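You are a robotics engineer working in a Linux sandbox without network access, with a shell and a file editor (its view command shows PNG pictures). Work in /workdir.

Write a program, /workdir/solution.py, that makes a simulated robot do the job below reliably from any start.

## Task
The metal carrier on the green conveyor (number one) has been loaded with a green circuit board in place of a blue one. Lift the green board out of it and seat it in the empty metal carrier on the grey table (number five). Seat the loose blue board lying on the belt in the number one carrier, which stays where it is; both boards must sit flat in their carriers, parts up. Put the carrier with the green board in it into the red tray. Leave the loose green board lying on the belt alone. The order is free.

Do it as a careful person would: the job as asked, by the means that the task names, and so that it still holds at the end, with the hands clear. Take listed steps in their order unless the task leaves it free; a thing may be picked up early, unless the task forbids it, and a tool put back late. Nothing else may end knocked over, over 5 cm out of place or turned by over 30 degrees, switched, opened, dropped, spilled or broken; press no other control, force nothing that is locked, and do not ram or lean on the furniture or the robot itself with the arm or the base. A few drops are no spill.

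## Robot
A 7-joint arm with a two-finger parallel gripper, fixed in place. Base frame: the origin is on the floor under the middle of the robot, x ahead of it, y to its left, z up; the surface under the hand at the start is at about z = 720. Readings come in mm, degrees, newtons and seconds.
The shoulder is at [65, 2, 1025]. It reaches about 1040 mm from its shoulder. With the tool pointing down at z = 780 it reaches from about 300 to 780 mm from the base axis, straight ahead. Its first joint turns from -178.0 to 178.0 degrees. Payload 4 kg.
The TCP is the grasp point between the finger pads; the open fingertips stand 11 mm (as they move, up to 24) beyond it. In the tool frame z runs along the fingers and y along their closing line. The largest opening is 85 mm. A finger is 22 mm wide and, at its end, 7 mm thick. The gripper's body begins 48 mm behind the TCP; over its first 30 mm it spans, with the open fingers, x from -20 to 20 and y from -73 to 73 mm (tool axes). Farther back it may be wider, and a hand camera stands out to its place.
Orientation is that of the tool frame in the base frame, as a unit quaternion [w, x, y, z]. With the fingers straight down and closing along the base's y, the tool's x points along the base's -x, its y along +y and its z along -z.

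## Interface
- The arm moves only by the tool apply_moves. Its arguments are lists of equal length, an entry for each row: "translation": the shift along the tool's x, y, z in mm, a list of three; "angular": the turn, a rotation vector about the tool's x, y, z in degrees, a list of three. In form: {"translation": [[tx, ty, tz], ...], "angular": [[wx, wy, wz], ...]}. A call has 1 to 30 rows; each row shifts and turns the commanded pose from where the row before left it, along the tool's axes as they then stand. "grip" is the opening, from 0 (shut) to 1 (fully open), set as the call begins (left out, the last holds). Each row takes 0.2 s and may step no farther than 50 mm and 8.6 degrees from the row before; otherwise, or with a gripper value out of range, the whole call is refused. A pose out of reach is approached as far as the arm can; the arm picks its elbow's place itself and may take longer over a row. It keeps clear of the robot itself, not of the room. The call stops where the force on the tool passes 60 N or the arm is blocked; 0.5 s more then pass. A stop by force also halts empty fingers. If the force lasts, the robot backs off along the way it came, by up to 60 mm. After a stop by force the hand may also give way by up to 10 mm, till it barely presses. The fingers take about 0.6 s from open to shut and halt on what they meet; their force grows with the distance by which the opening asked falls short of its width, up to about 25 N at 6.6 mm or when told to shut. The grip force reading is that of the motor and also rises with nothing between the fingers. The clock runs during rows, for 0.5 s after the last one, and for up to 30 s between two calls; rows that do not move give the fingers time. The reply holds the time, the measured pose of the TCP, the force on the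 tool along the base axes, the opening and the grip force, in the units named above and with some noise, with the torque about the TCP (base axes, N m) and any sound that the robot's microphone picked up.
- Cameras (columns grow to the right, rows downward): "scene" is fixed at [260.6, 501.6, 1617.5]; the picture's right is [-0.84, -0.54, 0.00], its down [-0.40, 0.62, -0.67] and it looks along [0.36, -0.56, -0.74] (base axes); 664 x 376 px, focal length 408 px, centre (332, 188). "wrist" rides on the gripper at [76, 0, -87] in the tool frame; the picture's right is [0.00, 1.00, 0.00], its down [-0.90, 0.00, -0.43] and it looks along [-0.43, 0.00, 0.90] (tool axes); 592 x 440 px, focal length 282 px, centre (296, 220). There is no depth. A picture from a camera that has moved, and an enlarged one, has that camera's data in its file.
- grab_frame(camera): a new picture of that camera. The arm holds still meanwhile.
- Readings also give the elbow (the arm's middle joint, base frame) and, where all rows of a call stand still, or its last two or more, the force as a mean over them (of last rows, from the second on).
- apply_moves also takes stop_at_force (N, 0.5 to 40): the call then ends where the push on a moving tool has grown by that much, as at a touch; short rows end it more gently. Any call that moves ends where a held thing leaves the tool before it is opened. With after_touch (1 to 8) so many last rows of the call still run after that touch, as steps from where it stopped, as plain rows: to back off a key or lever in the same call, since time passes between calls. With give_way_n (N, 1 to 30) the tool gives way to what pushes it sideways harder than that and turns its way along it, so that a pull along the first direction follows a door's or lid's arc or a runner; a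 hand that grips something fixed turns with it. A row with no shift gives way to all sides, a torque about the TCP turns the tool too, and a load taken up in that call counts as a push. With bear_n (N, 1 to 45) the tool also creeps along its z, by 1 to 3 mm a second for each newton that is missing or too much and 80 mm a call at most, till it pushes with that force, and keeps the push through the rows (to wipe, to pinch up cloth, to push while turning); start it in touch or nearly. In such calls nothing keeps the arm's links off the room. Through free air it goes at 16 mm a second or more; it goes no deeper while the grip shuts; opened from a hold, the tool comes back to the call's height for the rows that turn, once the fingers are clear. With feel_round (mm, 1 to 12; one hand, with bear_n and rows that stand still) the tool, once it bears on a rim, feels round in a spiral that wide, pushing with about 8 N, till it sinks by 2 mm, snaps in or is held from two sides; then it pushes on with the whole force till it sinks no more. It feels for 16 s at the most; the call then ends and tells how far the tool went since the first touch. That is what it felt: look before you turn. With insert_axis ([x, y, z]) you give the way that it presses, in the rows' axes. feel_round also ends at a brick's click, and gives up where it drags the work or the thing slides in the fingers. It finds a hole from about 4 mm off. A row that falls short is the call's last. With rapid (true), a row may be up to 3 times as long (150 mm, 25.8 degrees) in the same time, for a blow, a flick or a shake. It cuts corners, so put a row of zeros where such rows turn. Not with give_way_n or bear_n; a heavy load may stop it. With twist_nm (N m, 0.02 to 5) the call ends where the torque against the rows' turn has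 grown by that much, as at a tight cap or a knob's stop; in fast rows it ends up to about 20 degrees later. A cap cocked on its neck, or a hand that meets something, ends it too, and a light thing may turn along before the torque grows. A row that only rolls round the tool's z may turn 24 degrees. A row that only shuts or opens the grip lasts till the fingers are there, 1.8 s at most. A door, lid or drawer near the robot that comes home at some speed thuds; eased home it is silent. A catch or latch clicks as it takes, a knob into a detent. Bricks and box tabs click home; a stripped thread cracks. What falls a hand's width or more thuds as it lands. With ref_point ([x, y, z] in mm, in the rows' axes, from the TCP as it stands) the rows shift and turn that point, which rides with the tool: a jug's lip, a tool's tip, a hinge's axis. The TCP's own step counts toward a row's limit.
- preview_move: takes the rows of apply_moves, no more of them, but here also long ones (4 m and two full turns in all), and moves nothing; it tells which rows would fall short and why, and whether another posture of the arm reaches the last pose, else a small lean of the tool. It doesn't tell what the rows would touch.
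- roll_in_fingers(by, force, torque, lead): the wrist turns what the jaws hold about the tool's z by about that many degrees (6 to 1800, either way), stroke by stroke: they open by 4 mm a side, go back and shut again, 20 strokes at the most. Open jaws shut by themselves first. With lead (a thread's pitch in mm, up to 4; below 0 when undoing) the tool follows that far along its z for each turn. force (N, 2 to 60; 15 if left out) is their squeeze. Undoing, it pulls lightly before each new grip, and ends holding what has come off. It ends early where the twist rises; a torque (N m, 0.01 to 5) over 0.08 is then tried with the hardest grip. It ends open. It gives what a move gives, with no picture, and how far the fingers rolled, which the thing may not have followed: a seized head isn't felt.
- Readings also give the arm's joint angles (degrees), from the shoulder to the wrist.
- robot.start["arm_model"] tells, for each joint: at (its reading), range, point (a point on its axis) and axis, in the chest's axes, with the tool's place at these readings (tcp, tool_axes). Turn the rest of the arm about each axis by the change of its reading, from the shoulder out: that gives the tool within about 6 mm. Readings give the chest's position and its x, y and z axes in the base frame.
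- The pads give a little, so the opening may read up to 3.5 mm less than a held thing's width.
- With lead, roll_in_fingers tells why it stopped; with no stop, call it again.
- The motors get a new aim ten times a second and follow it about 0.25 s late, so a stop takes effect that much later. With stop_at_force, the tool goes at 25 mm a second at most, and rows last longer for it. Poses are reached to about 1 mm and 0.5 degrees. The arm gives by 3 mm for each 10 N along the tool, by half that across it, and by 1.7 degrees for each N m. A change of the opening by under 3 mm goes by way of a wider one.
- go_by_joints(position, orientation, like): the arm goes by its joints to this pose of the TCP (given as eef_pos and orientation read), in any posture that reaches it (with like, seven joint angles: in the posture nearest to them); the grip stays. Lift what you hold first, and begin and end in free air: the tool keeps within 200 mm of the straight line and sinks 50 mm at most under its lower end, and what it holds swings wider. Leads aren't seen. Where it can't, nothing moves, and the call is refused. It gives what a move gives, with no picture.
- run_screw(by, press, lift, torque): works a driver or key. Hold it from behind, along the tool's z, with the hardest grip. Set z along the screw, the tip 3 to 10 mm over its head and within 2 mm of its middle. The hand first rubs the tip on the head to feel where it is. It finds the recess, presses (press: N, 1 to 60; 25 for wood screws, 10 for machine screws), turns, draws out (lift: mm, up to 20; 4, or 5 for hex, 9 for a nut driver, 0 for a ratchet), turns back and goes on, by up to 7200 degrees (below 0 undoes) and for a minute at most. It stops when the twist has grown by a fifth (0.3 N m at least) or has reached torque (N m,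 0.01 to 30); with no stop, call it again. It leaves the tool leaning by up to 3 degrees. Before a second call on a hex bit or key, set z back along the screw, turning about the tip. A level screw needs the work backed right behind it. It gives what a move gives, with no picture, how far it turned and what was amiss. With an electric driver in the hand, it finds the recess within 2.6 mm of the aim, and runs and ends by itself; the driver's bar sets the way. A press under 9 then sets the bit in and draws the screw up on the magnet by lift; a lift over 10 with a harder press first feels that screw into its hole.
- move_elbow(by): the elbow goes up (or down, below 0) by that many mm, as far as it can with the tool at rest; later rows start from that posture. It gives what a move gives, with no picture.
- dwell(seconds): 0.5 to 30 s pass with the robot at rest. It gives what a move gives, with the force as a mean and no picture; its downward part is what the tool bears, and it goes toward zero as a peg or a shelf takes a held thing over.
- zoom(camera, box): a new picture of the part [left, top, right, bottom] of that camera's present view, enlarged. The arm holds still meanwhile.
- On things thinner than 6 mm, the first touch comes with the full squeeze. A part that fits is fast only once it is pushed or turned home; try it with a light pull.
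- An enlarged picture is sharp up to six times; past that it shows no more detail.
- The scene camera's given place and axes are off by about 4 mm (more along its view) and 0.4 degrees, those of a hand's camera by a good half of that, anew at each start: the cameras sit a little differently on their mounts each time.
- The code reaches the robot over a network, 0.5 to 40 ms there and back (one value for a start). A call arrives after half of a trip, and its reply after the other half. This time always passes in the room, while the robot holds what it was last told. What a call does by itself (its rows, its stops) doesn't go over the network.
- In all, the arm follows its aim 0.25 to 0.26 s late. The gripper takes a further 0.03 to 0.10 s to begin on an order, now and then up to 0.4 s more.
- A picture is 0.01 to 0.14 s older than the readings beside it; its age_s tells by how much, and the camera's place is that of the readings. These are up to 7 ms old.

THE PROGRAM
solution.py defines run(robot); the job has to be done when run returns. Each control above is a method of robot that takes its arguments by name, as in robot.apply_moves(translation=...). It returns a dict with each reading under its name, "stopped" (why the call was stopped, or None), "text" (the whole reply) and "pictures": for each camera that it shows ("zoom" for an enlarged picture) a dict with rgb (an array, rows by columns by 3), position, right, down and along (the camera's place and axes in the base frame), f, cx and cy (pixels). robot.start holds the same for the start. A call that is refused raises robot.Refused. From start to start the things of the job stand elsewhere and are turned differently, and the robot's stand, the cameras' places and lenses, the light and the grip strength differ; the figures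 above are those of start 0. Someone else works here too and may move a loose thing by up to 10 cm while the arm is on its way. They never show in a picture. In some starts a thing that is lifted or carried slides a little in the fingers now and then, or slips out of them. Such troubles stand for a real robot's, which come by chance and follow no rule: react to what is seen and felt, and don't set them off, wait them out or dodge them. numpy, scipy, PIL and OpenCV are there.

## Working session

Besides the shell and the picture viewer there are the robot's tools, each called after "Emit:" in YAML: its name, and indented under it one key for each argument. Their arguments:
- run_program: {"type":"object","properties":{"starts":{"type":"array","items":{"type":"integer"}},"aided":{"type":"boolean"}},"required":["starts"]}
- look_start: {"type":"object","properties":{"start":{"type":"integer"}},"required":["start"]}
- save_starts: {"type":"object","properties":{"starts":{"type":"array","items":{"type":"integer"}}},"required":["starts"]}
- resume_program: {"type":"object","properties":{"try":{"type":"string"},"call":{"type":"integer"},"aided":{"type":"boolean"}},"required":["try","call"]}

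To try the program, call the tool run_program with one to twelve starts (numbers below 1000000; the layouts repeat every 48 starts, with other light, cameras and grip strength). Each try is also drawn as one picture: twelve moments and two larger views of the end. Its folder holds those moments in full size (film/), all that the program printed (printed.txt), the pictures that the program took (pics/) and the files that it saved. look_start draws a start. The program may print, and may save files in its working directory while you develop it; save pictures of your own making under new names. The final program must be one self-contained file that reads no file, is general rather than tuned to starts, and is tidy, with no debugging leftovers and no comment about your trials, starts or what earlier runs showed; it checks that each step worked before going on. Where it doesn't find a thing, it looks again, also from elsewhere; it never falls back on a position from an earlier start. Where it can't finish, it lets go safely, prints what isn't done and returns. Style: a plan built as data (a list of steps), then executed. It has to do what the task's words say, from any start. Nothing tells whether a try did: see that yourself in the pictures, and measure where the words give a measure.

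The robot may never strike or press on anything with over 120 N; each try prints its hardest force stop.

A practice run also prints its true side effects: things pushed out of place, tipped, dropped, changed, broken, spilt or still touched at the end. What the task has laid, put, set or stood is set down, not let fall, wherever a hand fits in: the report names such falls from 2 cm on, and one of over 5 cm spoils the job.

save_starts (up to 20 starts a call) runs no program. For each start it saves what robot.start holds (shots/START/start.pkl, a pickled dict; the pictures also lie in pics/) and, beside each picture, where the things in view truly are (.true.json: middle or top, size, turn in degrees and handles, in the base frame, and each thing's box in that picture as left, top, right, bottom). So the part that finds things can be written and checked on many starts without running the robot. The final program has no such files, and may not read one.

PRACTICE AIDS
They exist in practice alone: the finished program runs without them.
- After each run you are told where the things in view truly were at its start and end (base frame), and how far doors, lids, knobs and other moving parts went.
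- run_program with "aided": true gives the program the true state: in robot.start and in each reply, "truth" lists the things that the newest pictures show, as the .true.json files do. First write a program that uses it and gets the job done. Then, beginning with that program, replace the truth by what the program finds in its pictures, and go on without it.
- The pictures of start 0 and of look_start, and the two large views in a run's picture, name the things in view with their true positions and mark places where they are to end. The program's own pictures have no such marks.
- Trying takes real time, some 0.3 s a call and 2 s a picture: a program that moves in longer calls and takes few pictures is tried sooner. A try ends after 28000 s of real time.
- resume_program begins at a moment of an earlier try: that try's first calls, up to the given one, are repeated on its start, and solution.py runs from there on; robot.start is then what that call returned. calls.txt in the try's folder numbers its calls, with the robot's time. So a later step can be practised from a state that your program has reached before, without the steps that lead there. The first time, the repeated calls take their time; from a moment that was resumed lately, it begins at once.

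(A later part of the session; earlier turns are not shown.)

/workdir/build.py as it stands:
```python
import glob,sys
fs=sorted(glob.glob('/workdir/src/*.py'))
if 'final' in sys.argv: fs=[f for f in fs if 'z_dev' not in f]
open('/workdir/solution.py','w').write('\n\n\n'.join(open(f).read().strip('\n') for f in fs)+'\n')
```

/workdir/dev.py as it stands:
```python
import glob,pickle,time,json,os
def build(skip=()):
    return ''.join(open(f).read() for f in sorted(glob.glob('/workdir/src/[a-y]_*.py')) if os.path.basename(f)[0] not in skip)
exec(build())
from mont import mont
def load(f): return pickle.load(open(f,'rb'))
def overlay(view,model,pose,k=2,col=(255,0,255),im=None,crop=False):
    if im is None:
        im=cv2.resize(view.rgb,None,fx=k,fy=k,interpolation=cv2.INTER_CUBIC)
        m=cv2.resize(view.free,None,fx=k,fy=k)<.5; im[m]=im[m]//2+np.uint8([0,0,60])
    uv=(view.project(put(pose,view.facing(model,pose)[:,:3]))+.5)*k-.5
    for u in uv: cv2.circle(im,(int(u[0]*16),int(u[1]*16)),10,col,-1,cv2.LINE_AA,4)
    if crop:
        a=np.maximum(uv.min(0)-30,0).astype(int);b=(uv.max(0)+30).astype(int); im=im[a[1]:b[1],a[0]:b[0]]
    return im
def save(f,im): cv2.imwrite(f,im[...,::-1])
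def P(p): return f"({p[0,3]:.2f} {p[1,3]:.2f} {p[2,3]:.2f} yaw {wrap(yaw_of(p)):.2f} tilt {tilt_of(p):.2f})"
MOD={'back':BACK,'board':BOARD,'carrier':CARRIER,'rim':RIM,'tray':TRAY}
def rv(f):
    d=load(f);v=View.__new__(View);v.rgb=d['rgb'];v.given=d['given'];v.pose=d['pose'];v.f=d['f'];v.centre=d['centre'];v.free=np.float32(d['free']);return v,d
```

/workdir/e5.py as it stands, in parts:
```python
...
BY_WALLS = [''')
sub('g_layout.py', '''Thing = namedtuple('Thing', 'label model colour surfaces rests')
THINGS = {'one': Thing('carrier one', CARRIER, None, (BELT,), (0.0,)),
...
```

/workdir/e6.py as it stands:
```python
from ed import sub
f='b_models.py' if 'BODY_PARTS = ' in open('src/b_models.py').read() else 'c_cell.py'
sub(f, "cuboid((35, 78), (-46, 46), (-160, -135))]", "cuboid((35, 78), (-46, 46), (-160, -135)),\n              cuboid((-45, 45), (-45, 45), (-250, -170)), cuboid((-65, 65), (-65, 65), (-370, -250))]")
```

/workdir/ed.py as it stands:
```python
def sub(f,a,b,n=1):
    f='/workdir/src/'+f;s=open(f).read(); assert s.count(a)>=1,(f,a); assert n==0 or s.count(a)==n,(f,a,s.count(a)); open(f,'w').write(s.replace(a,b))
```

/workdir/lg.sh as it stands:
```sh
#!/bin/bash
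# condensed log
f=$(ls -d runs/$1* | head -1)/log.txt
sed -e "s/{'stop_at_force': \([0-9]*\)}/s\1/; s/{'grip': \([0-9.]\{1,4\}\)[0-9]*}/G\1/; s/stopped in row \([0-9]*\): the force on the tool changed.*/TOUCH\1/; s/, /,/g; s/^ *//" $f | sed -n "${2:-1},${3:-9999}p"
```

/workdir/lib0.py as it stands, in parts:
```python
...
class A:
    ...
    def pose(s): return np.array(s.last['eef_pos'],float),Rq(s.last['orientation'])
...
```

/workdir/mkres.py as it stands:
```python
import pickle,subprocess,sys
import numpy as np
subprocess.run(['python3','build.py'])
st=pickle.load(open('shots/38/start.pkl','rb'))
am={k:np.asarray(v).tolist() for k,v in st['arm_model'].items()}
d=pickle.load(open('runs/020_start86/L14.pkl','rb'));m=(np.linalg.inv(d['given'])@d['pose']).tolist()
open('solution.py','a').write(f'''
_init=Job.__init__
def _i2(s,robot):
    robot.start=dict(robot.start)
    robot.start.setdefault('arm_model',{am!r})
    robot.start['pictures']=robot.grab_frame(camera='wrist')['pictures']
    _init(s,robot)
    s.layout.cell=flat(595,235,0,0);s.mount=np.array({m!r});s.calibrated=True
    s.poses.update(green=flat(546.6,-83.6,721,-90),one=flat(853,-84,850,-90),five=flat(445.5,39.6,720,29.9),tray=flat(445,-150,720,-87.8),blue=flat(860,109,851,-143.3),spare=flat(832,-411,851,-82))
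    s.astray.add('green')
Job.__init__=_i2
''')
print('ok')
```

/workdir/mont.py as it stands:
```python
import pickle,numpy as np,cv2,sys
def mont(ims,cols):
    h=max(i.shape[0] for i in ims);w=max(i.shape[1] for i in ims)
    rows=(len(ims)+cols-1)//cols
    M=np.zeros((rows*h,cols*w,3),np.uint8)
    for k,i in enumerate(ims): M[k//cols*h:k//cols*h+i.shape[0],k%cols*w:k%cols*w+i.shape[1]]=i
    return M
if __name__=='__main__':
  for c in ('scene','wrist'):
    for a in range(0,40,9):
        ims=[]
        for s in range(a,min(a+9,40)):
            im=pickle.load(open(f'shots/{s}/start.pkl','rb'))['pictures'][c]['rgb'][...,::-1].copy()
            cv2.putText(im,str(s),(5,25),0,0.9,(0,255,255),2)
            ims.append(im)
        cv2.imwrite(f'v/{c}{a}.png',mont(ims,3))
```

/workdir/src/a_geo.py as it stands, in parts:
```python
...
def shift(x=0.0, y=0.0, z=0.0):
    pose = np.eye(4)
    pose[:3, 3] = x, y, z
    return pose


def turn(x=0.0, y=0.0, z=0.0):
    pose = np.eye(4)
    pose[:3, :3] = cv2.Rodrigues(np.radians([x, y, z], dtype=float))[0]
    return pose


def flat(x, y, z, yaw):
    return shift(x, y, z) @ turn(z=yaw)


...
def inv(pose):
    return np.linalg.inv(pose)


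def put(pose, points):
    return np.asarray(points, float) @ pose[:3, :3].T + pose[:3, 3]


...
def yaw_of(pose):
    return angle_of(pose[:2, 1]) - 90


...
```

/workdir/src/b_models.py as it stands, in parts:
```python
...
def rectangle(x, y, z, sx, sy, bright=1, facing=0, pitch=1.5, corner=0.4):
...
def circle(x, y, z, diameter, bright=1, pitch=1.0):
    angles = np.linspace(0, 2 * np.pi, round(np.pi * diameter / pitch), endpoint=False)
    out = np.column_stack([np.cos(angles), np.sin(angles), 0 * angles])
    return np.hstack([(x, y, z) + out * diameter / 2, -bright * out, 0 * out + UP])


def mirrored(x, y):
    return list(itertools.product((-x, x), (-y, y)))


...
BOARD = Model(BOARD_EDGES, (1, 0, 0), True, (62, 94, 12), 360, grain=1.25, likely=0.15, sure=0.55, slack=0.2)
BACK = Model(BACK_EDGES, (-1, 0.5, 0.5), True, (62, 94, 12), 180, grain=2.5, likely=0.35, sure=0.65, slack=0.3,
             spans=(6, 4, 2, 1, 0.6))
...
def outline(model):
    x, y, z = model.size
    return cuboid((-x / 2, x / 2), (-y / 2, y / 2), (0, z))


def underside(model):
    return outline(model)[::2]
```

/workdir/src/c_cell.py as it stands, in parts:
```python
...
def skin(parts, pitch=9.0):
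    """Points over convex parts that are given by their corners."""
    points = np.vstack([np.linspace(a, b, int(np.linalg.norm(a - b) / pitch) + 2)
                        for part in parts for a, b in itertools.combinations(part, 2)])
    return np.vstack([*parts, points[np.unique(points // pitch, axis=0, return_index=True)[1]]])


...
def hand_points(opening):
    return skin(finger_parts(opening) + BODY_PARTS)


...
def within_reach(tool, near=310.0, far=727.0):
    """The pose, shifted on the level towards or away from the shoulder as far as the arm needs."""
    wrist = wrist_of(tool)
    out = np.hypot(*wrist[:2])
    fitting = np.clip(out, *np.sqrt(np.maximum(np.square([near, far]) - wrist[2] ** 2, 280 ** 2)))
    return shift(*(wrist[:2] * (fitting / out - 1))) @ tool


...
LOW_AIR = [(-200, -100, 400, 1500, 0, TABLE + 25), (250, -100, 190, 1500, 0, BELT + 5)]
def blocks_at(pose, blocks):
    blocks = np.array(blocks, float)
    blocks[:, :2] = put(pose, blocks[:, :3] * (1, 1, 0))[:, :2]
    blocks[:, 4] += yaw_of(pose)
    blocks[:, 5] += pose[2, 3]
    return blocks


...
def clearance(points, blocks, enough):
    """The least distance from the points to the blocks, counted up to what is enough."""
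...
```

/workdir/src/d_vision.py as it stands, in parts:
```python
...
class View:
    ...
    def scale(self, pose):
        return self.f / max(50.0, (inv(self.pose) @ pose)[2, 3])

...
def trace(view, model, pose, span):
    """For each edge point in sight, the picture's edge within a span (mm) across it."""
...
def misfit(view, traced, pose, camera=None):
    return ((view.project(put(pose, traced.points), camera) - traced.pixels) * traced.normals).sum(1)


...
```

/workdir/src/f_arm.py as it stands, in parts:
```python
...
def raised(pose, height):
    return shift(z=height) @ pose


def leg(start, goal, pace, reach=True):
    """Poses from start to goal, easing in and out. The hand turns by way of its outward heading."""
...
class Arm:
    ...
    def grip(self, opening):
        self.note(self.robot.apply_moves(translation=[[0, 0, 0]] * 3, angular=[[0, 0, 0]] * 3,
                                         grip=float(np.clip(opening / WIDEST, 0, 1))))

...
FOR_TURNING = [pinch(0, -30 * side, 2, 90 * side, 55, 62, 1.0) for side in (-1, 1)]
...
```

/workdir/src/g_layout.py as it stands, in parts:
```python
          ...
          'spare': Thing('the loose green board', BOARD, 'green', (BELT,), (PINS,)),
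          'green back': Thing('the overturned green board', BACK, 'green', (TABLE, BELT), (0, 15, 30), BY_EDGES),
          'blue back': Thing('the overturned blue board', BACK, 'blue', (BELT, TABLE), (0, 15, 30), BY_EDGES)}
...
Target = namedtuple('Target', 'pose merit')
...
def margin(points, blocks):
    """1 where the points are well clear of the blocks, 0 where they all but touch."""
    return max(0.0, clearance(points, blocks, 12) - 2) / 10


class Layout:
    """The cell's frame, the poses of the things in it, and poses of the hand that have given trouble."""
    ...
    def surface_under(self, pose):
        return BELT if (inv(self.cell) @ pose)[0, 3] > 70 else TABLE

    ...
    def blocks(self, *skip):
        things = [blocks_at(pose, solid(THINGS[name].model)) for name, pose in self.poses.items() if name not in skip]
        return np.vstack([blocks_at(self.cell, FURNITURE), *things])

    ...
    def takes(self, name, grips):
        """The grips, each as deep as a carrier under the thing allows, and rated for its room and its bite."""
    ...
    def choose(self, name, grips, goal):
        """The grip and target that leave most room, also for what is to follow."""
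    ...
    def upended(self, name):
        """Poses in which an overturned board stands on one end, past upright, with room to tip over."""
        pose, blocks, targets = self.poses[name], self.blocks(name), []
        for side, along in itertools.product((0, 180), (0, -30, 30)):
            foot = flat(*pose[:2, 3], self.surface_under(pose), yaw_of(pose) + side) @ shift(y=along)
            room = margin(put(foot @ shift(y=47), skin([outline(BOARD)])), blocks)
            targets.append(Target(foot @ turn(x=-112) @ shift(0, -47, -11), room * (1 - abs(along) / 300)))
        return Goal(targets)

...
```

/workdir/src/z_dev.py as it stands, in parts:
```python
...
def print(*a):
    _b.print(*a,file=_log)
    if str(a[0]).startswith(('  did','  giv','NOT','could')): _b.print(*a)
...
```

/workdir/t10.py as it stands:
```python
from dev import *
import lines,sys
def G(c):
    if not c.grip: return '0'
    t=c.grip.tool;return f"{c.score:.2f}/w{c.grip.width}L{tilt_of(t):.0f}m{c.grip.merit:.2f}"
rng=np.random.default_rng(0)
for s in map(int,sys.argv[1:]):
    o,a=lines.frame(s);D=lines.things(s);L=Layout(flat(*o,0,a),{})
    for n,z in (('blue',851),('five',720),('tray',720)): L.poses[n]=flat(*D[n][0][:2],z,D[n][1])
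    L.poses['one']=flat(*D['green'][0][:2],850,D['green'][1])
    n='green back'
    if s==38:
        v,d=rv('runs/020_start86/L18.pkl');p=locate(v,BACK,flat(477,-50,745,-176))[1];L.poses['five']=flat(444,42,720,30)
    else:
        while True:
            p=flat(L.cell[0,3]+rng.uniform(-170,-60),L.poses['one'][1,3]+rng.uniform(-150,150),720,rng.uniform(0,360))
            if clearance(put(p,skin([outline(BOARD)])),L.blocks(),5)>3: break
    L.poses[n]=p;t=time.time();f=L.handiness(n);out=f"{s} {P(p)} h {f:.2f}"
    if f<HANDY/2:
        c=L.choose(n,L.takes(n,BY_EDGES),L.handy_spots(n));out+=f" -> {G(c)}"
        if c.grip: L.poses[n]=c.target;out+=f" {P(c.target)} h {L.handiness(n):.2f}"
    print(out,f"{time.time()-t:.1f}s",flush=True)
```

```bash
cd /workdir && cat > t11.py <<'E'
from dev import *
L=Layout(flat(595,235,0,0),dict(one=flat(853,-84,850,-90),five=flat(445.5,39.6,720,29.9),tray=flat(445,-150,720,-87.8)))
n='green back';L.poses[n]=flat(495.3,-315.5,720,-60)
c=L.choose(n,L.takes(n,FOR_TURNING),L.upended(n));a=raised(L.poses[n]@c.grip.tool,10);b=raised(c.target@c.grip.tool,45)
print(P(a),P(b),c.score)
body=np.vstack([hand_points(62),skin([put(inv(c.grip.tool),outline(BOARD))])]);blocks=np.vstack([L.blocks(n),blocks_at(L.cell,LOW_AIR)])
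for h in range(760,960,30):
    cs=[raised(p,max(0,h-p[2,3])) for p in (a,b)];way=[within_reach(cs[0])]+leg(*cs,35)
    r=[(round(clearance(put(p,body),[k],18)),i,k[[0,1,5]].round().tolist()) for i,p in enumerate(way) for k in blocks];print(h,len(way),min(r))
E
python3 t11.py
```

```text
(458.89 -336.52 751.76 yaw -150.00 tilt 55.00) (457.77 -337.17 843.53 yaw 30.00 tilt 57.00) 1.0
760 46 (0, 0, [395.0, 135.0, 745.0])
790 46 (0, 14, [395.0, 135.0, 745.0])
820 46 (0, 23, [395.0, 135.0, 745.0])
850 46 (0, 33, [405.0, -640.0, 1100.0])
880 46 (0, 36, [405.0, -640.0, 1100.0])
910 46 (8, 37, [405.0, -640.0, 1100.0])
940 46 (18, 0, [387.0, -152.0, 755.0])
```

```bash
cd /workdir && cat > e8.py <<'E'
from ed import sub
sub('g_layout.py', '''        for side, along in itertools.product((0, 180), (0, -30, 30)):
            foot = flat(*pose[:2, 3], self.surface_under(pose), yaw_of(pose) + side) @ shift(y=along)
            room = margin(put(foot @ shift(y=47), skin([outline(BOARD)])), blocks)
            targets.append(Target(foot @ turn(x=-112) @ shift(0, -47, -11), room * (1 - abs(along) / 300)))
''', '''        for end, swing, along in itertools.product((0, 180), (0, -40, 40), (0, -35, 35)):
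            foot = flat(*pose[:2, 3], self.surface_under(pose), yaw_of(pose) + end + swing) @ shift(y=along)
            room = margin(put(foot @ shift(y=47), skin([outline(BOARD)])), blocks)
            targets.append(Target(foot @ turn(x=-112) @ flat(0, -47, -11, end),
                                  room * (1 - abs(along) / 400 - abs(swing) / 300)))
''')
E
python3 e8.py; python3 t11.py | head -5; python3 t10.py 38 0 1 2 3 4 6 8 9 10 12 13; cat > t12.py <<'E'
from dev import *
for n in (15,16,22,26,28):
    v,d=rv(f'runs/023_start86/L{n}.pkl');p=d['res'];out=[]
    for dia in (5.0,5.4,5.8,6.2):
        M=BACK._replace(edges=np.vstack([circle(x,y,11,dia,-1,pitch=.6) for x,y in mirrored(27.5,43.5)]))
        t=trace(v,M,p,.6);out.append(round(float(np.mean((abs(misfit(v,t,p))<max(.6,.3*v.scale(p)))*t.weights)),2))
    M=BACK._replace(edges=rectangle(0,0,11,62,94));t=trace(v,M,p,.6);m=misfit(v,t,p)/v.scale(p)
    print(n,round(d['q'],2),out,t.weights.mean().round(2),np.mean(abs(m)<.3).round(2),v.scale(p).round(1))
E
python3 t12.py
```

```text
38 (477.58 -50.96 748.47 yaw -171.73 tilt 19.15) h 0.00 -> 0 6.8s
0 (426.82 45.98 720.00 yaw -31.41 tilt 0.00) h 0.00 -> 0.62/w62L5m0.85 (470.00 60.00 720.00 yaw -135.00 tilt 0.00) h 0.87 10.1s
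1 (541.73 32.85 720.00 yaw -164.30 tilt 0.00) h 0.00 -> 0.70/w62L10m1.00 (495.00 35.00 720.00 yaw -135.00 tilt 0.00) h 0.76 8.4s
2 (446.95 174.63 720.00 yaw 131.44 tilt 0.00) h 0.00 -> 0.33/w62L10m0.64 (445.00 210.00 720.00 yaw 60.00 tilt 0.00) h 0.58 8.1s
3 (529.38 -169.99 720.00 yaw -87.22 tilt 0.00) h 0.00 -> 0.19/w62L10m0.47 (470.00 -465.00 720.00 yaw -60.00 tilt 0.00) h 0.60 3.4s
4 (527.53 -45.52 720.00 yaw -97.55 tilt 0.00) h 0.00 -> 0.56/w62L10m1.00 (470.00 35.00 720.00 yaw -30.00 tilt 0.00) h 0.67 11.7s
6 (515.46 -160.00 720.00 yaw 83.65 tilt 0.00) h 0.00 -> 0.38/w62L10m1.00 (495.00 -115.00 720.00 yaw 135.00 tilt 0.00) h 0.43 9.3s
8 (484.28 -248.17 720.00 yaw -24.83 tilt 0.00) h 0.00 -> 0.96/w62L10m1.00 (495.00 -240.00 720.00 yaw 0.00 tilt 0.00) h 1.00 1.5s
9 (429.46 38.60 720.00 yaw -138.83 tilt 0.00) h 0.09 -> 0.34/w62L5m0.85 (470.00 310.00 720.00 yaw -120.00 tilt 0.00) h 0.55 11.3s
10 (428.12 -39.23 720.00 yaw 5.76 tilt 0.00) h 0.15 -> 0.81/w62L10m1.00 (470.00 -40.00 720.00 yaw 30.00 tilt 0.00) h 0.87 7.5s
12 (522.69 -181.24 720.00 yaw 44.84 tilt 0.00) h 0.00 -> 0 8.3s
13 (530.43 142.71 720.00 yaw -90.63 tilt 0.00) h 0.00 -> 0.14/w62L10m0.34 (445.00 410.00 720.00 yaw 0.00 tilt 0.00) h 0.64 10.6s
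15 0.71 [0.56, 0.7, 0.55, 0.13] 0.71 0.99 3.2
16 0.72 [0.49, 0.67, 0.53, 0.22] 0.74 0.99 3.5
22 0.86 [0.58, 0.85, 0.81, 0.48] 0.86 0.99 3.9
26 0.65 [0.51, 0.67, 0.46, 0.18] 0.64 0.97 3.5
28 0.66 [0.5, 0.68, 0.51, 0.2] 0.66 0.98 3.5Traceback (most recent call last):
  File "/workdir/t11.py", line 4, in <module>
    c=L.choose(n,L.takes(n,FOR_TURNING),L.upended(n));a=raised(L.poses[n]@c.grip.tool,10);b=raised(c.target@c.grip.tool,45)
                                                                          ^^^^^^^^^^^
AttributeError: 'NoneType' object has no attribute 'tool'
```

```bash
cd /workdir && cat > e9.py <<'E'
from ed import sub
sub('g_layout.py', "itertools.product((0, 180), (0, -40, 40), (0, -35, 35)):", "itertools.product((0, 180), range(-135, 181, 45), (-20, -47)):")
sub('g_layout.py', '''            targets.append(Target(foot @ turn(x=-112) @ flat(0, -47, -11, end),
                                  room * (1 - abs(along) / 400 - abs(swing) / 300)))
''', '''            targets.append(Target(foot @ turn(x=-112) @ flat(0, -47, -11, end), room * (1 - abs(swing) / 450)))
''')
sub('g_layout.py', "room = margin(put(foot @ shift(y=47), skin([outline(BOARD)])), blocks)", "room = margin(put(foot @ shift(y=47), shape), blocks)")
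sub('g_layout.py', "pose, blocks, targets = self.poses[name], self.blocks(name), []", "pose, blocks, shape, targets = self.poses[name], self.blocks(name), skin([underside(BOARD)]), []")
sub('b_models.py', "(-1, 0.5, 0.5), True, (62, 94, 12), 180, grain=2.5, likely=0.35, sure=0.65", "(-1.8, 0.9, 0.9), True, (62, 94, 12), 180, grain=2.5, likely=0.35, sure=0.62")
E
python3 e9.py; python3 t11.py | head -6; python3 t10.py 38 0 1 2 3 4 6 8 9 10 12 13; python3 t12.py; python3 t9.py | head -12 | cut -c1-220
```

```text
(458.89 -336.52 751.76 yaw -150.00 tilt 55.00) (475.09 -327.17 843.53 yaw 30.00 tilt 57.00) 0.6
760 46 (0, 0, [395.0, 135.0, 745.0])
790 46 (0, 14, [395.0, 135.0, 745.0])
820 46 (0, 23, [395.0, 135.0, 745.0])
850 46 (4, 34, [405.0, -640.0, 1100.0])
880 46 (5, 35, [405.0, -640.0, 1100.0])
38 (477.57 -50.95 748.44 yaw -171.73 tilt 19.15) h 0.00 -> 0.46/w62L10m0.84 (470.00 -315.00 720.00 yaw -90.00 tilt 0.00) h 0.80 6.7s
0 (426.82 45.98 720.00 yaw -31.41 tilt 0.00) h 0.00 -> 0.65/w62L5m0.85 (470.00 60.00 720.00 yaw -135.00 tilt 0.00) h 0.90 6.5s
1 (541.73 32.85 720.00 yaw -164.30 tilt 0.00) h 0.00 -> 0.81/w62L10m1.00 (495.00 35.00 720.00 yaw -135.00 tilt 0.00) h 0.88 3.5s
2 (446.95 174.63 720.00 yaw 131.44 tilt 0.00) h 0.00 -> 0.40/w62L10m0.64 (445.00 210.00 720.00 yaw 60.00 tilt 0.00) h 0.70 7.7s
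3 (529.38 -169.99 720.00 yaw -87.22 tilt 0.00) h 0.00 -> 0.26/w62L10m0.47 (470.00 -465.00 720.00 yaw -105.00 tilt 0.00) h 0.80 4.6s
4 (527.53 -45.52 720.00 yaw -97.55 tilt 0.00) h 0.00 -> 0.80/w62L10m1.00 (470.00 -40.00 720.00 yaw -150.00 tilt 0.00) h 0.90 6.6s
6 (515.46 -160.00 720.00 yaw 83.65 tilt 0.00) h 0.00 -> 0.63/w62L10m1.00 (445.00 -440.00 720.00 yaw 105.00 tilt 0.00) h 0.90 7.4s
8 (484.28 -248.17 720.00 yaw -24.83 tilt 0.00) h 0.00 -> 0.95/w62L10m1.00 (495.00 -265.00 720.00 yaw 0.00 tilt 0.00) h 1.00 1.3s
9 (429.46 38.60 720.00 yaw -138.83 tilt 0.00) h 0.35 0.1s
10 (428.12 -39.23 720.00 yaw 5.76 tilt 0.00) h 0.15 -> 0.84/w62L10m1.00 (470.00 -40.00 720.00 yaw 30.00 tilt 0.00) h 0.90 7.0s
12 (522.69 -181.24 720.00 yaw 44.84 tilt 0.00) h 0.00 -> 0.72/w62L10m1.00 (445.00 -265.00 720.00 yaw 105.00 tilt 0.00) h 0.87 6.2s
13 (530.43 142.71 720.00 yaw -90.63 tilt 0.00) h 0.00 -> 0.20/w62L10m0.34 (445.00 410.00 720.00 yaw -15.00 tilt 0.00) h 0.88 9.5s
15 0.71 [0.69, 0.86, 0.64, 0.15] 0.86 0.99 3.2
16 0.72 [0.59, 0.82, 0.63, 0.27] 0.89 0.99 3.5
22 0.86 [0.63, 0.93, 0.88, 0.52] 0.95 0.99 3.9
26 0.65 [0.65, 0.84, 0.56, 0.23] 0.82 0.97 3.5
28 0.66 [0.62, 0.85, 0.62, 0.24] 0.83 0.98 3.5
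007_wrist.json [(0.37, '(182.50 -166.06 750.00 yaw -90.00 tilt 0.00)'), (0.37, '(455.00 -193.56 750.00 yaw 90.00 tilt 0.00)'), (0.36, '(165.53 -165.99 735.00 yaw -90.00 tilt 0.00)'), (0.36, '(171.06 -178.42 720.00 yaw 0.
012_wrist.json [(0.6, '(884.14 -23.51 720.00 yaw 90.00 tilt 0.00)'), (0.59, '(880.64 -28.59 735.00 yaw 90.00 tilt 0.00)'), (0.53, '(576.64 -351.01 720.00 yaw 0.00 tilt 0.00)'), (0.52, '(583.14 -346.09 735.00 yaw 0.00 til
074_wrist.json [(0.64, '(475.72 -52.13 735.00 yaw 5.29 tilt 0.00)'), (0.62, '(474.24 -47.15 720.00 yaw 5.29 tilt 0.00)'), (0.61, '(479.70 -54.62 750.00 yaw 5.29 tilt 0.00)'), (0.33, '(430.72 -74.63 735.00 yaw -68.82 tilt
086_wrist.json [(0.62, '(472.39 -45.72 720.00 yaw 5.29 tilt 0.00)'), (0.59, '(476.82 -53.19 735.00 yaw 5.29 tilt 0.00)'), (0.58, '(478.75 -58.17 750.00 yaw 5.29 tilt 0.00)'), (0.37, '(183.75 -165.67 750.00 yaw -90.00 til
092_wrist.json [(0.7, '(478.72 -50.01 750.00 yaw 5.29 tilt 0.00)'), (0.69, '(474.28 -55.03 735.00 yaw 5.29 tilt 0.00)'), (0.63, '(472.35 -57.55 720.00 yaw 5.29 tilt 0.00)'), (0.42, '(453.72 -187.51 750.00 yaw 90.00 tilt 
098_wrist.json [(0.54, '(464.30 -47.09 720.00 yaw 0.00 tilt 0.00)'), (0.5, '(476.26 -54.60 735.00 yaw 5.29 tilt 0.00)'), (0.5, '(480.73 -67.11 750.00 yaw 10.59 tilt 0.00)'), (0.45, '(525.73 -587.11 750.00 yaw -84.71 tilt
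104_wrist.json [(0.68, '(478.25 -50.41 735.00 yaw 10.59 tilt 0.00)'), (0.66, '(477.71 -50.42 750.00 yaw 10.59 tilt 0.00)'), (0.66, '(481.29 -50.39 720.00 yaw 10.59 tilt 0.00)'), (0.44, '(178.25 -172.91 735.00 yaw 5.29 ti
110_wrist.json [(0.54, '(480.42 -54.49 735.00 yaw 10.59 tilt 0.00)'), (0.52, '(480.95 -41.98 720.00 yaw 10.59 tilt 0.00)'), (0.52, '(479.89 -67.00 750.00 yaw 10.59 tilt 0.00)'), (0.4, '(195.42 -596.99 735.00 yaw -42.35 t
116_wrist.json [(0.52, '(577.71 -351.73 720.00 yaw 0.00 tilt 0.00)'), (0.52, '(584.21 -349.24 735.00 yaw 0.00 tilt 0.00)'), (0.5, '(577.71 -109.23 720.00 yaw 0.00 tilt 0.00)'), (0.5, '(593.22 -339.25 750.00 yaw 0.00 tilt
119_wrist.json [(0.53, '(577.48 -1.57 720.00 yaw 0.00 tilt 0.00)'), (0.53, '(583.99 3.43 735.00 yaw 0.00 tilt 0.00)'), (0.52, '(583.99 63.43 735.00 yaw 0.00 tilt 0.00)'), (0.52, '(887.48 93.43 720.00 yaw 37.06 tilt 0.00)
18 720 0.5 (471.69 -48.79 737.42 yaw -175.15 tilt 16.74) (array([ 1.,  7., 17.]), array([ 6., 13., 18.]))
18 735 0.92 (477.58 -50.95 748.46 yaw -171.72 tilt 19.16) (array([ 2., 14., 20.]), array([ 8., 15., 20.]))
```

```bash
cd /workdir && python3 mkres.py
```

```text
ok
```

Emit:
resume_program:
  try: "020_start86"
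  call: 52

```text
start 86: the program ran to its end; ended at 1113 s after 415 calls; force stops 0; side effects: none; picture: runs/024_start86/film.png
truly, at the start (base frame, mm): circuit board middle [853.0, -84.0, 878.0], turned -90.0 degrees; seat of the number five carrier top [456.0, 42.0, 743.0], turned 73.0 degrees; circuit board middle [860.0, 109.0, 857.0], turned -143.0 degrees; seat of the number one carrier top [853.0, -84.0, 873.0], turned -90.0 degrees; number five board carrier middle [456.0, 42.0, 733.0], turned 73.0 degrees; reject tray top [445.0, -150.0, 723.0], turned -88.0 degrees; right cylinder cable middle [682.0, -291.0, 851.0]; right switch lead middle [674.0, -333.0, 853.0]; reject tray middle [445.0, -150.0, 737.0], turned -88.0 degrees; right amplifier lead middle [686.0, -157.0, 814.0]; right near clamp jaw middle [739.0, -315.0, 870.0], slid to 0.3 (shut 0.0, open 60.0)
truly, at the end (base frame, mm): circuit board middle [445.0, -151.0, 752.0], turned 172.0 degrees; seat of the number five carrier top [445.0, -152.0, 747.0], turned -8.0 degrees; circuit board middle [852.0, -85.0, 878.0], turned -90.0 degrees; seat of the number one carrier top [851.0, -85.0, 873.0], turned -90.0 degrees; number five board carrier middle [445.0, -152.0, 737.0], turned -8.0 degrees; reject tray top [444.0, -151.0, 723.0], turned -88.0 degrees; number one board carrier middle [851.0, -85.0, 863.0], turned -90.0 degrees; left far clamp jaw middle [938.0, 28.0, 870.0], slid to 0.0 (shut 0.0, open 55.0); left second amplifier lead middle [691.0, 33.0, 846.0]; right amplifier lead middle [686.0, -157.0, 814.0]; right near clamp jaw middle [739.0, -315.0, 870.0], slid to 0.3 (shut 0.0, open 60.0); left near clamp jaw middle [739.0, 185.0, 870.0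], slid to 0.3 (shut 0.0, open 60.0); right switch lead middle [674.0, -333.0, 853.0]; left switch lead middle [674.0, 167.0, 853.0]; left cylinder cable middle [682.0, 209.0, 851.0]; circuit board middle [832.0, -411.0, 857.0], turned -82.0 degrees
truly, parts that move: right near clamp jaw slides from 0 (shut) to 60 (open) mm: 0.3 at the start, 0.3 to 0.3 on the way, 0.3 at the end; black stop button slides from 0 (shut) to 5 (open) mm: -0 at the start, -0 to -0 on the way, -0 at the end; red emergency stop slides from 0 (shut) to 8 (open) mm: 0 at the start, 0 to 0 on the way, 0 at the end; left near clamp jaw slides from 0 (shut) to 60 (open) mm: 0.3 at the start, 0.3 to 0.3 on the way, 0.3 at the end; left far clamp jaw slides from 0 (shut) to 55 (open) mm: 0 at the start, 0 to 0 on the way, 0 at the end
  did not work: the green board has turned over
  did not work: the green board slipped out of the fingers
  did not work: the green board slipped out of the fingers
```

```bash
cd /workdir; ./lg.sh 024_start86 | grep -v "^sweep\|^L\|PRINT\|INHAND" | sed 's/F\[[^]]*\]//; s/stopped in row \([0-9]*\): the held.*/LEFT\1/' | awk '/^#/{last=$0; next} {print last; print; last=""}' | grep -v '^$' | cut -c1-120; ./lg.sh 024_start86 | grep -c "^sweep"; ./lg.sh 024_start86 | awk '/^sweep/{print substr(p,1,50)} /^#/{p=$0}' | uniq | tail -22
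```

```text
find what has slipped
#5 t143 n5  [517.1,-87.6,887.4]  g84.8 q[25,28,54,124,-71,33,81]  
did not work: the green board has turned over
find what has slipped
#20 t156 n4  [513.8,-63.7,836.3]  g84.8 q[23,33,47,129,-91,29,98]  
have the green board parts up
PICK green back w62 m0.87 at (477.9 -50.8 748.7 y8.3 t19.3) tips 2.0 tool (477.1 -40.3 768.7 y97.7 t29.3)
#39 t204 n5  [440.3,-317.3,808.6]  g71.0 q[-23,43,43,116,-81,49,121]  
have the green board parts up
PICK green back w62 m1.00 at (470.1 -316.3 720.0 y89.9 t0.0) tips 2.0 tool (428.1 -316.2 741.8 y179.9 t55.0)
#69 t268 n28  [443.8,-301.2,807.3]  g69.9 q[-21,35,24,124,-101,14,98]  
seat the green board in carrier five
PICK green w54 m1.00 at (469.8 -319.3 721.0 y0.1 t0.0) tips 1.5 tool (470.3 -317.6 745.8 y90.1 t25.0)
#83 t296 n3 G1.0 [383.0,143.0,886.3]  g85.1 q[96,64,98,120,-47,64,-41]  
did not work: the green board slipped out of the fingers
find what has slipped
#84 t297 n5  [366.1,168.0,807.4]  g85.1 q[98,72,89,122,-57,61,-44]  
seat the green board in carrier five
PICK green w54 m1.00 at (389.0 120.1 733.8 y22.4 t16.7) tips 1.5 tool (387.3 125.3 758.1 y-67.6 t8.3)
#101 t332 n3 G1.0 [383.8,141.7,883.0]  g85.0 q[99,54,96,128,-51,51,-17]  
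did not work: the green board slipped out of the fingers
find what has slipped
#102 t334 n5  [373.2,175.5,807.6]  g85.0 q[100,64,84,129,-64,46,-20]  
make room round carrier five
PICK five w68 m1.00 at (445.5 39.6 720.0 y29.9 t0.0) tips 6.0 tool (445.5 39.6 743.1 y119.9 t0.0)
#120 t406 n7  [427.6,60.3,823.5]  g76.2 q[80,64,87,126,-60,49,-23]  
make room round carrier five
PICK five w68 m1.00 at (444.4 35.1 720.0 y30.0 t0.0) tips 6.0 tool (444.4 35.1 743.1 y120.0 t0.0)
#138 t482 n7  [427.2,61.0,822.4]  g75.9 q[80,63,85,126,-60,47,-24]  
make room round carrier five
PICK five w68 m1.00 at (445.7 35.5 720.0 y30.1 t0.0) tips 6.0 tool (445.7 35.5 743.1 y120.1 t0.0)
#157 t558 n7  [427.8,60.4,823.2]  g76.0 q[80,62,84,126,-58,46,-25]  
make room round carrier five
PICK five w68 m1.00 at (445.4 36.1 720.0 y30.3 t0.0) tips 6.0 tool (445.4 36.1 743.1 y120.3 t0.0)
#175 t628 n7  [427.1,61.1,823.2]  g75.8 q[80,61,83,126,-58,44,-26]  
make room round carrier five
PICK five w68 m1.00 at (445.0 35.2 720.0 y29.8 t0.0) tips 6.0 tool (445.0 35.2 743.1 y119.8 t0.0)
#193 t700 n7  [426.6,61.1,823.6]  g76.0 q[80,61,83,126,-57,44,-27]  
make room round carrier five
PICK five w68 m1.00 at (444.4 34.8 720.0 y30.1 t0.0) tips 6.0 tool (444.4 34.8 743.1 y120.1 t0.0)
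#211 t768 n8  [427.1,61.1,824.1]  g76.0 q[79,60,82,126,-56,43,-27]  
lay the green board ready
PICK green w6 m0.47 at (386.6 139.3 721.0 y-123.8 t0.0) tips 3.4 tool (419.8 116.9 750.9 y-123.8 t10.0)
#230 t806 n6  [487.0,53.0,802.9]  g14.0 q[23,39,42,128,-88,45,133]  
lay the green board ready
PICK green w6 m0.80 at (495.4 109.5 721.0 y-135.3 t0.0) tips 3.4 tool (524.1 81.4 751.7 y-135.3 t25.0)
#248 t837 n5  [486.3,53.5,803.4]  g14.0 q[22,38,40,128,-88,44,133]  
lay the green board ready
PICK green w6 m0.80 at (492.9 111.9 721.0 y-135.1 t0.0) tips 3.4 tool (521.6 84.0 751.7 y-135.1 t25.0)
#266 t868 n5  [485.7,53.4,803.6]  g12.6 q[21,37,39,129,-88,43,133]  
lay the green board ready
PICK green w6 m0.80 at (493.2 110.8 721.0 y-135.0 t0.0) tips 3.4 tool (522.0 82.9 751.7 y-135.0 t25.0)
#284 t899 n5  [486.1,53.7,803.5]  g14.1 q[20,37,37,128,-88,41,134]  
lay the green board ready
PICK green w6 m0.80 at (495.2 110.0 721.0 y-135.0 t0.0) tips 3.4 tool (524.0 82.0 751.7 y-135.0 t25.0)
#302 t929 n5  [486.5,53.4,803.3]  g14.0 q[18,36,35,128,-88,40,134]  
lay the green board ready
PICK green w6 m0.80 at (494.6 109.7 721.0 y-134.9 t0.0) tips 3.4 tool (523.5 81.8 751.7 y-134.9 t25.0)
#320 t959 n5  [487.5,53.0,803.6]  g14.0 q[17,36,34,128,-87,39,133]  
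seat the green board in carrier five
PICK green w54 m0.20 at (495.0 110.4 721.0 y-135.2 t0.0) tips 1.5 tool (509.7 95.0 745.6 y134.8 t20.0)
#344 t997 n4  [427.2,58.6,830.3]  g68.7 q[81,68,92,126,-63,54,-19]  
put carrier five into the red tray
PICK five w68 m1.00 at (445.6 35.7 720.0 y-149.8 t0.0) tips 6.0 tool (445.6 35.7 743.1 y120.2 t0.0)
#364 t1029 n8  [447.0,-120.8,833.6]  g76.0 q[49,73,93,114,-58,64,-36]  
lay the blue board ready
PICK blue w70 m0.40 at (860.0 109.0 851.0 y-143.3 t0.0) tips 2.0 tool (836.2 88.8 872.7 y-143.3 t40.0)
#383 t1064 n5  [813.2,81.2,937.9]  g79.0 q[7,65,47,29,-67,87,75]  
seat the blue board in carrier one
PICK blue w54 m0.95 at (849.3 110.4 851.0 y-120.0 t0.0) tips 1.5 tool (845.8 111.8 875.8 y150.0 t30.0)
#406 t1098 n3  [822.9,-86.2,959.4]  g68.4 q[10,56,53,51,-54,65,31]  
inspect the work
#415 t1113 n10  [820.6,-83.7,1019.1]  g85.1 q[11,54,57,43,-51,72,19]  
cpu 351
7
#5 t143 n5  [517.1,-87.6,887.4] F[0.0,-0.3,0.1] g8
#64 t253 n5  [473.0,-385.9,937.9] F[0.3,-0.6,0.5] 
```

View /workdir/runs/024_start86/film.png

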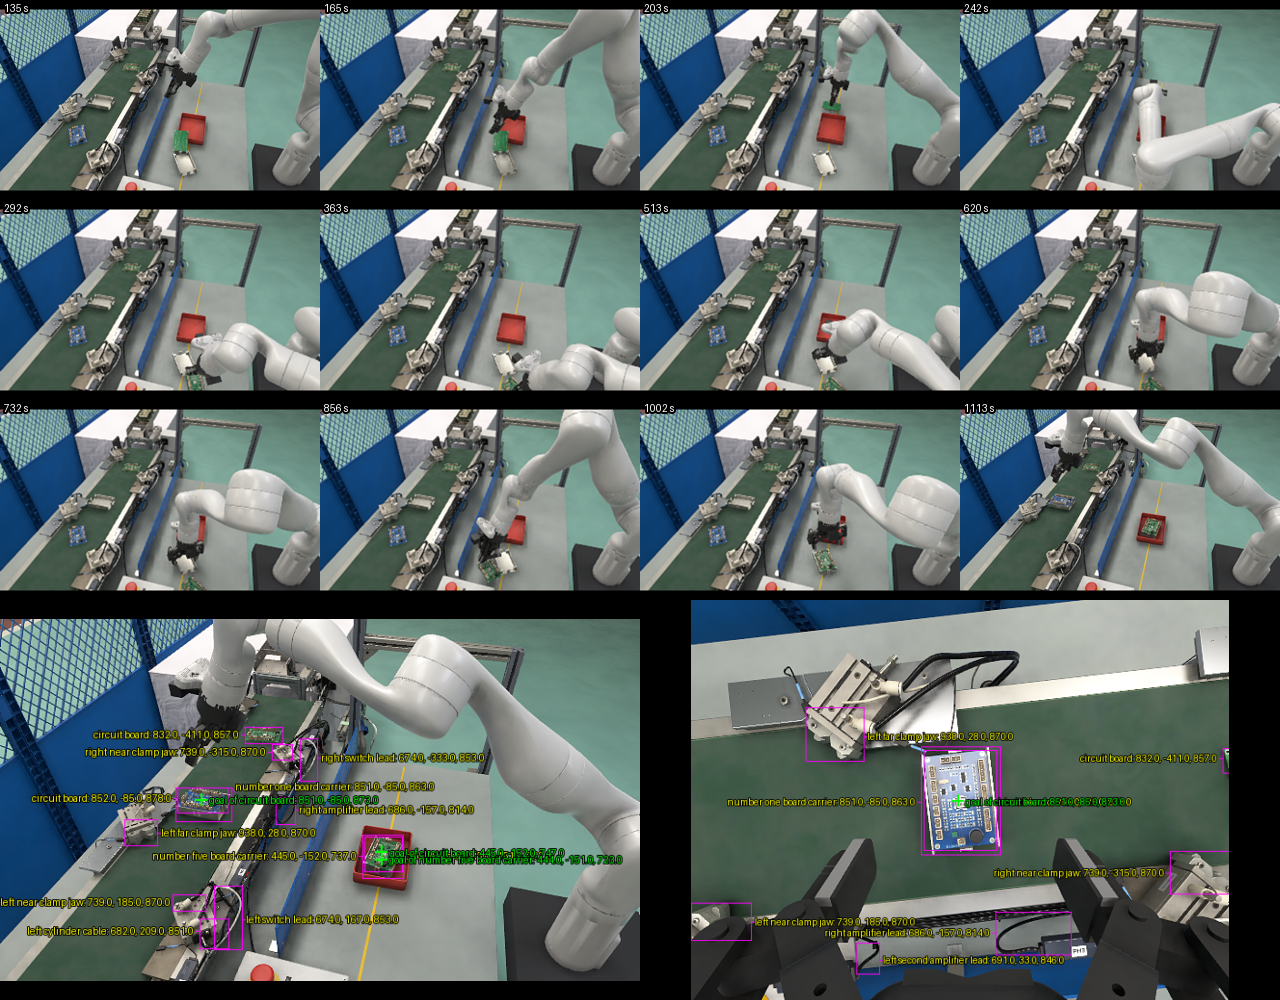

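```bash
cd /workdir; wc src/*.py; cat src/g_layout.py
```

```text
   83   263  1939 src/a_geo.py
   66   516  3405 src/b_models.py
  137   867  5922 src/c_cell.py
  168  1043  8683 src/d_vision.py
   56   311  2610 src/e_marks.py
  173  1096  8787 src/f_arm.py
  166  1163  9760 src/g_layout.py
  405  2103 20229 src/h_job.py
  218   956  9796 src/i_plan.py
   62   220  3318 src/z_dev.py
 1534  8538 74449 total


# ---------------------------------------------------------------- where the things lie, and the room they leave

Thing = namedtuple('Thing', 'label model colour surfaces rests grips', defaults=[()])
THINGS = {'one': Thing('carrier one', CARRIER, None, (BELT,), (0,)),
          'five': Thing('carrier five', CARRIER, None, (TABLE,), (0,), BY_WALLS + BY_ONE_WALL),
          'tray': Thing('the red tray', TRAY, None, (TABLE,), (0,)),
          'green': Thing('the green board', BOARD, 'green', (TABLE, BELT), (PINS, SEAT), ANY_BOARD_GRIP),
          'blue': Thing('the blue board', BOARD, 'blue', (BELT, TABLE), (PINS, SEAT), ANY_BOARD_GRIP),
          'spare': Thing('the loose green board', BOARD, 'green', (BELT,), (PINS,)),
          'green back': Thing('the overturned green board', BACK, 'green', (TABLE, BELT), (0, 15, 30), BY_EDGES),
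          'blue back': Thing('the overturned blue board', BACK, 'blue', (BELT, TABLE), (0, 15, 30), BY_EDGES)}
DUE = {'five': 'green', 'one': 'blue'}
OTHER_SIDE = {'green': 'green back', 'green back': 'green', 'blue': 'blue back', 'blue back': 'blue'}
SPOTS = {TABLE: ((-150, -125, -100), range(-700, -120, 25)), BELT: ((215, 235, 255, 275), range(-600, 250, 25))}

Target = namedtuple('Target', 'pose merit')
Goal = namedtuple('Goal', 'targets into outlook', defaults=(None, None))
Choice = namedtuple('Choice', 'score grip target')


def margin(points, blocks):
    """1 where the points are well clear of the blocks, 0 where they all but touch."""
    return max(0.0, clearance(points, blocks, 12) - 2) / 10


class Layout:
    """The cell's frame, the poses of the things in it, and poses of the hand that have given trouble."""

    def __init__(self, cell, poses, shunned=()):
        self.cell, self.poses, self.shunned = cell, poses, list(shunned)

    def surface_under(self, pose):
        return BELT if (inv(self.cell) @ pose)[0, 3] > 70 else TABLE

    def to_bank(self, pose, surface):
        """The shift across the cell that brings a pose well over a surface."""
        x = (inv(self.cell) @ pose)[0, 3]
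        return shift(*(self.cell[:3, 0] * (np.clip(x, *BANKS[surface]) - x)))

    def in_tray(self, pose):
        return 'tray' in self.poses and (np.abs((inv(self.poses['tray']) @ pose)[:2, 3]) < (70, 50)).all()

    def rest_under(self, name, pose):
        """The level at which the thing would lie flat, at or near this pose."""
        floor = self.surface_under(pose) + TRAY_FLOOR * (name != 'tray' and self.in_tray(pose))
        return min((floor + rest for rest in THINGS[name].rests), key=lambda level: abs(level - pose[2, 3]))

    def lies_flat(self, name, pose, within=1.4):
        return np.abs(put(pose, underside(THINGS[name].model))[:, 2] - self.rest_under(name, pose)).max() < within

    def stack(self, name):
        """The thing, with the board or carrier that lies right on or under it."""
        def bears(carrier, board):
            place = (inv(self.poses[carrier]) @ self.poses[board])[:3, 3]
            return carrier in DUE and THINGS[board].colour and (np.abs(place - SEAT * UP) < (42, 58, 17)).all()

        return [other for other in self.poses if other == name or bears(name, other) or bears(other, name)]

    def is_burdened(self, carrier):
        """Whether a board lies or leans on the carrier."""
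        block = blocks_at(self.poses[carrier], [(0, 0, *CARRIER.size[:2], 0, 60)])
        return any(clearance(put(pose, skin([underside(BOARD)])), block, 1) < 1
                   for name, pose in self.poses.items() if THINGS[name].colour)

    def blocks(self, *skip):
        things = [blocks_at(pose, solid(THINGS[name].model)) for name, pose in self.poses.items() if name not in skip]
        return np.vstack([blocks_at(self.cell, FURNITURE), *things])

    def way_out(self, name, room):
        """The least free shift on the level that gives a loose board this much room from the furniture."""
        points, blocks = put(raised(self.poses[name], 8), skin([underside(BOARD)], 3)), self.blocks(name)
        loose = THINGS[name].model is BOARD and len(self.stack(name)) == 1 and tilt_of(self.poses[name]) < 5
        if not loose or clearance(points, blocks_at(self.cell, FURNITURE), room) >= room:
            return shift()
        ways = (shift(*put(turn(z=angle), (length, 0, 0))) for length in range(5, 60, 5) for angle in range(0, 360, 45))
        return next((way for way in ways if clearance(put(way, points), blocks, room + 2) >= room + 2), shift())

    def ease(self, tool, opening, blocks):
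        """From 0 to 1, how much room arm and hand have in a pose."""
        arm = arm_ease(tool)
        if arm <= 0:
            return 0.0
        hand = put(tool, hand_points(round(opening)))
        troubles = sum(apart(tool, other) < 25 and np.linalg.norm(twist(inv(tool) @ other)) < 13
                       for other in self.shunned)
        above_floor = np.clip((hand[:, 2].min() - self.surface_under(tool)) / 2, 0, 1)
        return arm * margin(hand, blocks) * above_floor * 0.75 ** troubles

    def takes(self, name, grips):
        """The grips, each as deep as a carrier under the thing allows, and rated for its room and its bite."""
        pose, blocks, rated = self.poses[name], self.blocks(*self.stack(name)), []
        bed = [block for other in self.stack(name) if other != name and other in DUE
               for block in blocks_at(self.poses[other], CARRIER_PARTS)]
        for tool, width, merit in grips:
            tips = put(tool, np.vstack([tip_points(width + gap) for gap in (0, SPREAD / 2, SPREAD)]))
            rise = sinking(put(pose, tips), bed) if bed else 0
            bite = THINGS[name].model.size[2] - tips[:, 2].min() - rise
            tool = shift(z=rise) @ tool
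            merit *= np.clip((bite - 5) / 3, 0, 1) * self.ease(pose @ tool, width + SPREAD, blocks)
            rated.append(Grip(tool, width, merit))
        return rated

    def choose(self, name, grips, goal):
        """The grip and target that leave most room, also for what is to follow."""
        model, grips = THINGS[name].model, sorted(grips, key=lambda grip: -grip.merit)
        blocks = self.blocks(goal.into, *(self.stack(name) if model is CARRIER else [name]))
        shape, best = skin([outline(model)]), Choice(0.0, None, None)
        for target in sorted(goal.targets, key=lambda target: -target.merit):
            if grips[0].merit * target.merit <= best.score:
                break
            merit, here = target.merit * margin(put(target.pose, shape), blocks), best
            for grip in grips:
                if grip.merit * merit <= here.score:
                    break
                score = grip.merit * merit * self.ease(target.pose @ grip.tool, grip.width + SLACK, blocks)
                if score > here.score:
                    here = Choice(score, grip, target.pose)
            if goal.outlook and here is not best:
                outlook = goal.outlook(Layout(self.cell, {**self.poses, name: target.pose}, self.shunned), name)
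                here = here._replace(score=here.score * outlook)
            if here.score > best.score:
                best = here
        return best

    def seats(self, board):
        carrier = next(carrier for carrier in DUE if DUE[carrier] == board)
        return Goal([Target(self.poses[carrier] @ flat(0, 0, SEAT, yaw), 1.0) for yaw in (0, 180)], carrier)

    def tray_places(self, _):
        lengthwise = itertools.product((0, -10, 10), (0, -4, 4), (90, 80, 100, 70, 110))
        crosswise = itertools.product((0, -12, 12, -22, 22), [0], [0])
        return Goal([Target(self.poses['tray'] @ flat(x, y, TRAY_FLOOR, yaw + flip),
                            1 - (abs(x) + abs(y) + abs(yaw - 90) / 5) / 200)
                     for x, y, yaw in (*lengthwise, *crosswise) for flip in (0, 180)])

    def free_spots(self, name):
        """Places on the surface under a thing, the nearer and the less turned the better."""
        thing, pose = THINGS[name], self.poses[name]
        surface = self.surface_under(pose) if thing.model is BOARD else TABLE
        spots = [self.cell @ flat(x, y, surface + thing.rests[0], yaw)
                 for x, y, yaw in itertools.product(*SPOTS[surface], range(0, 360, 15))]
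        reach = 270 + min(apart(spot, pose) for spot in spots)
        return Goal([Target(spot, np.exp(-(apart(spot, pose) + abs(wrap(yaw_of(spot) - yaw_of(pose)))) / 900))
                     for spot in spots if apart(spot, pose) < reach and not self.in_tray(spot)])

    def handy_spots(self, name):
        return self.free_spots(name)._replace(outlook=Layout.handiness)

    def upended(self, name):
        """Poses in which an overturned board stands on one end, past upright, with room to tip over."""
        pose, blocks, shape, targets = self.poses[name], self.blocks(name), skin([underside(BOARD)]), []
        for end, swing, along in itertools.product((0, 180), range(-135, 181, 45), (-20, -47)):
            foot = flat(*pose[:2, 3], self.surface_under(pose), yaw_of(pose) + end + swing) @ shift(y=along)
            room = margin(put(foot @ shift(y=47), shape), blocks)
            targets.append(Target(foot @ turn(x=-112) @ flat(0, -47, -11, end), room * (1 - abs(swing) / 450)))
        return Goal(targets)

    def handiness(self, name):
        """From 0 to 1, how well a board can be seated or turned back where it lies, or a carrier loaded and lifted."""
        if THINGS[name].model is BACK:
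            return self.choose(name, self.takes(name, FOR_TURNING), self.upended(name)).score
        if name in DUE:
            return self.handiness(DUE[name]) * max(grip.merit for grip in self.takes(name, BY_WALLS))
        return self.choose(name, self.takes(name, BY_ROWS), self.seats(name)).score
```

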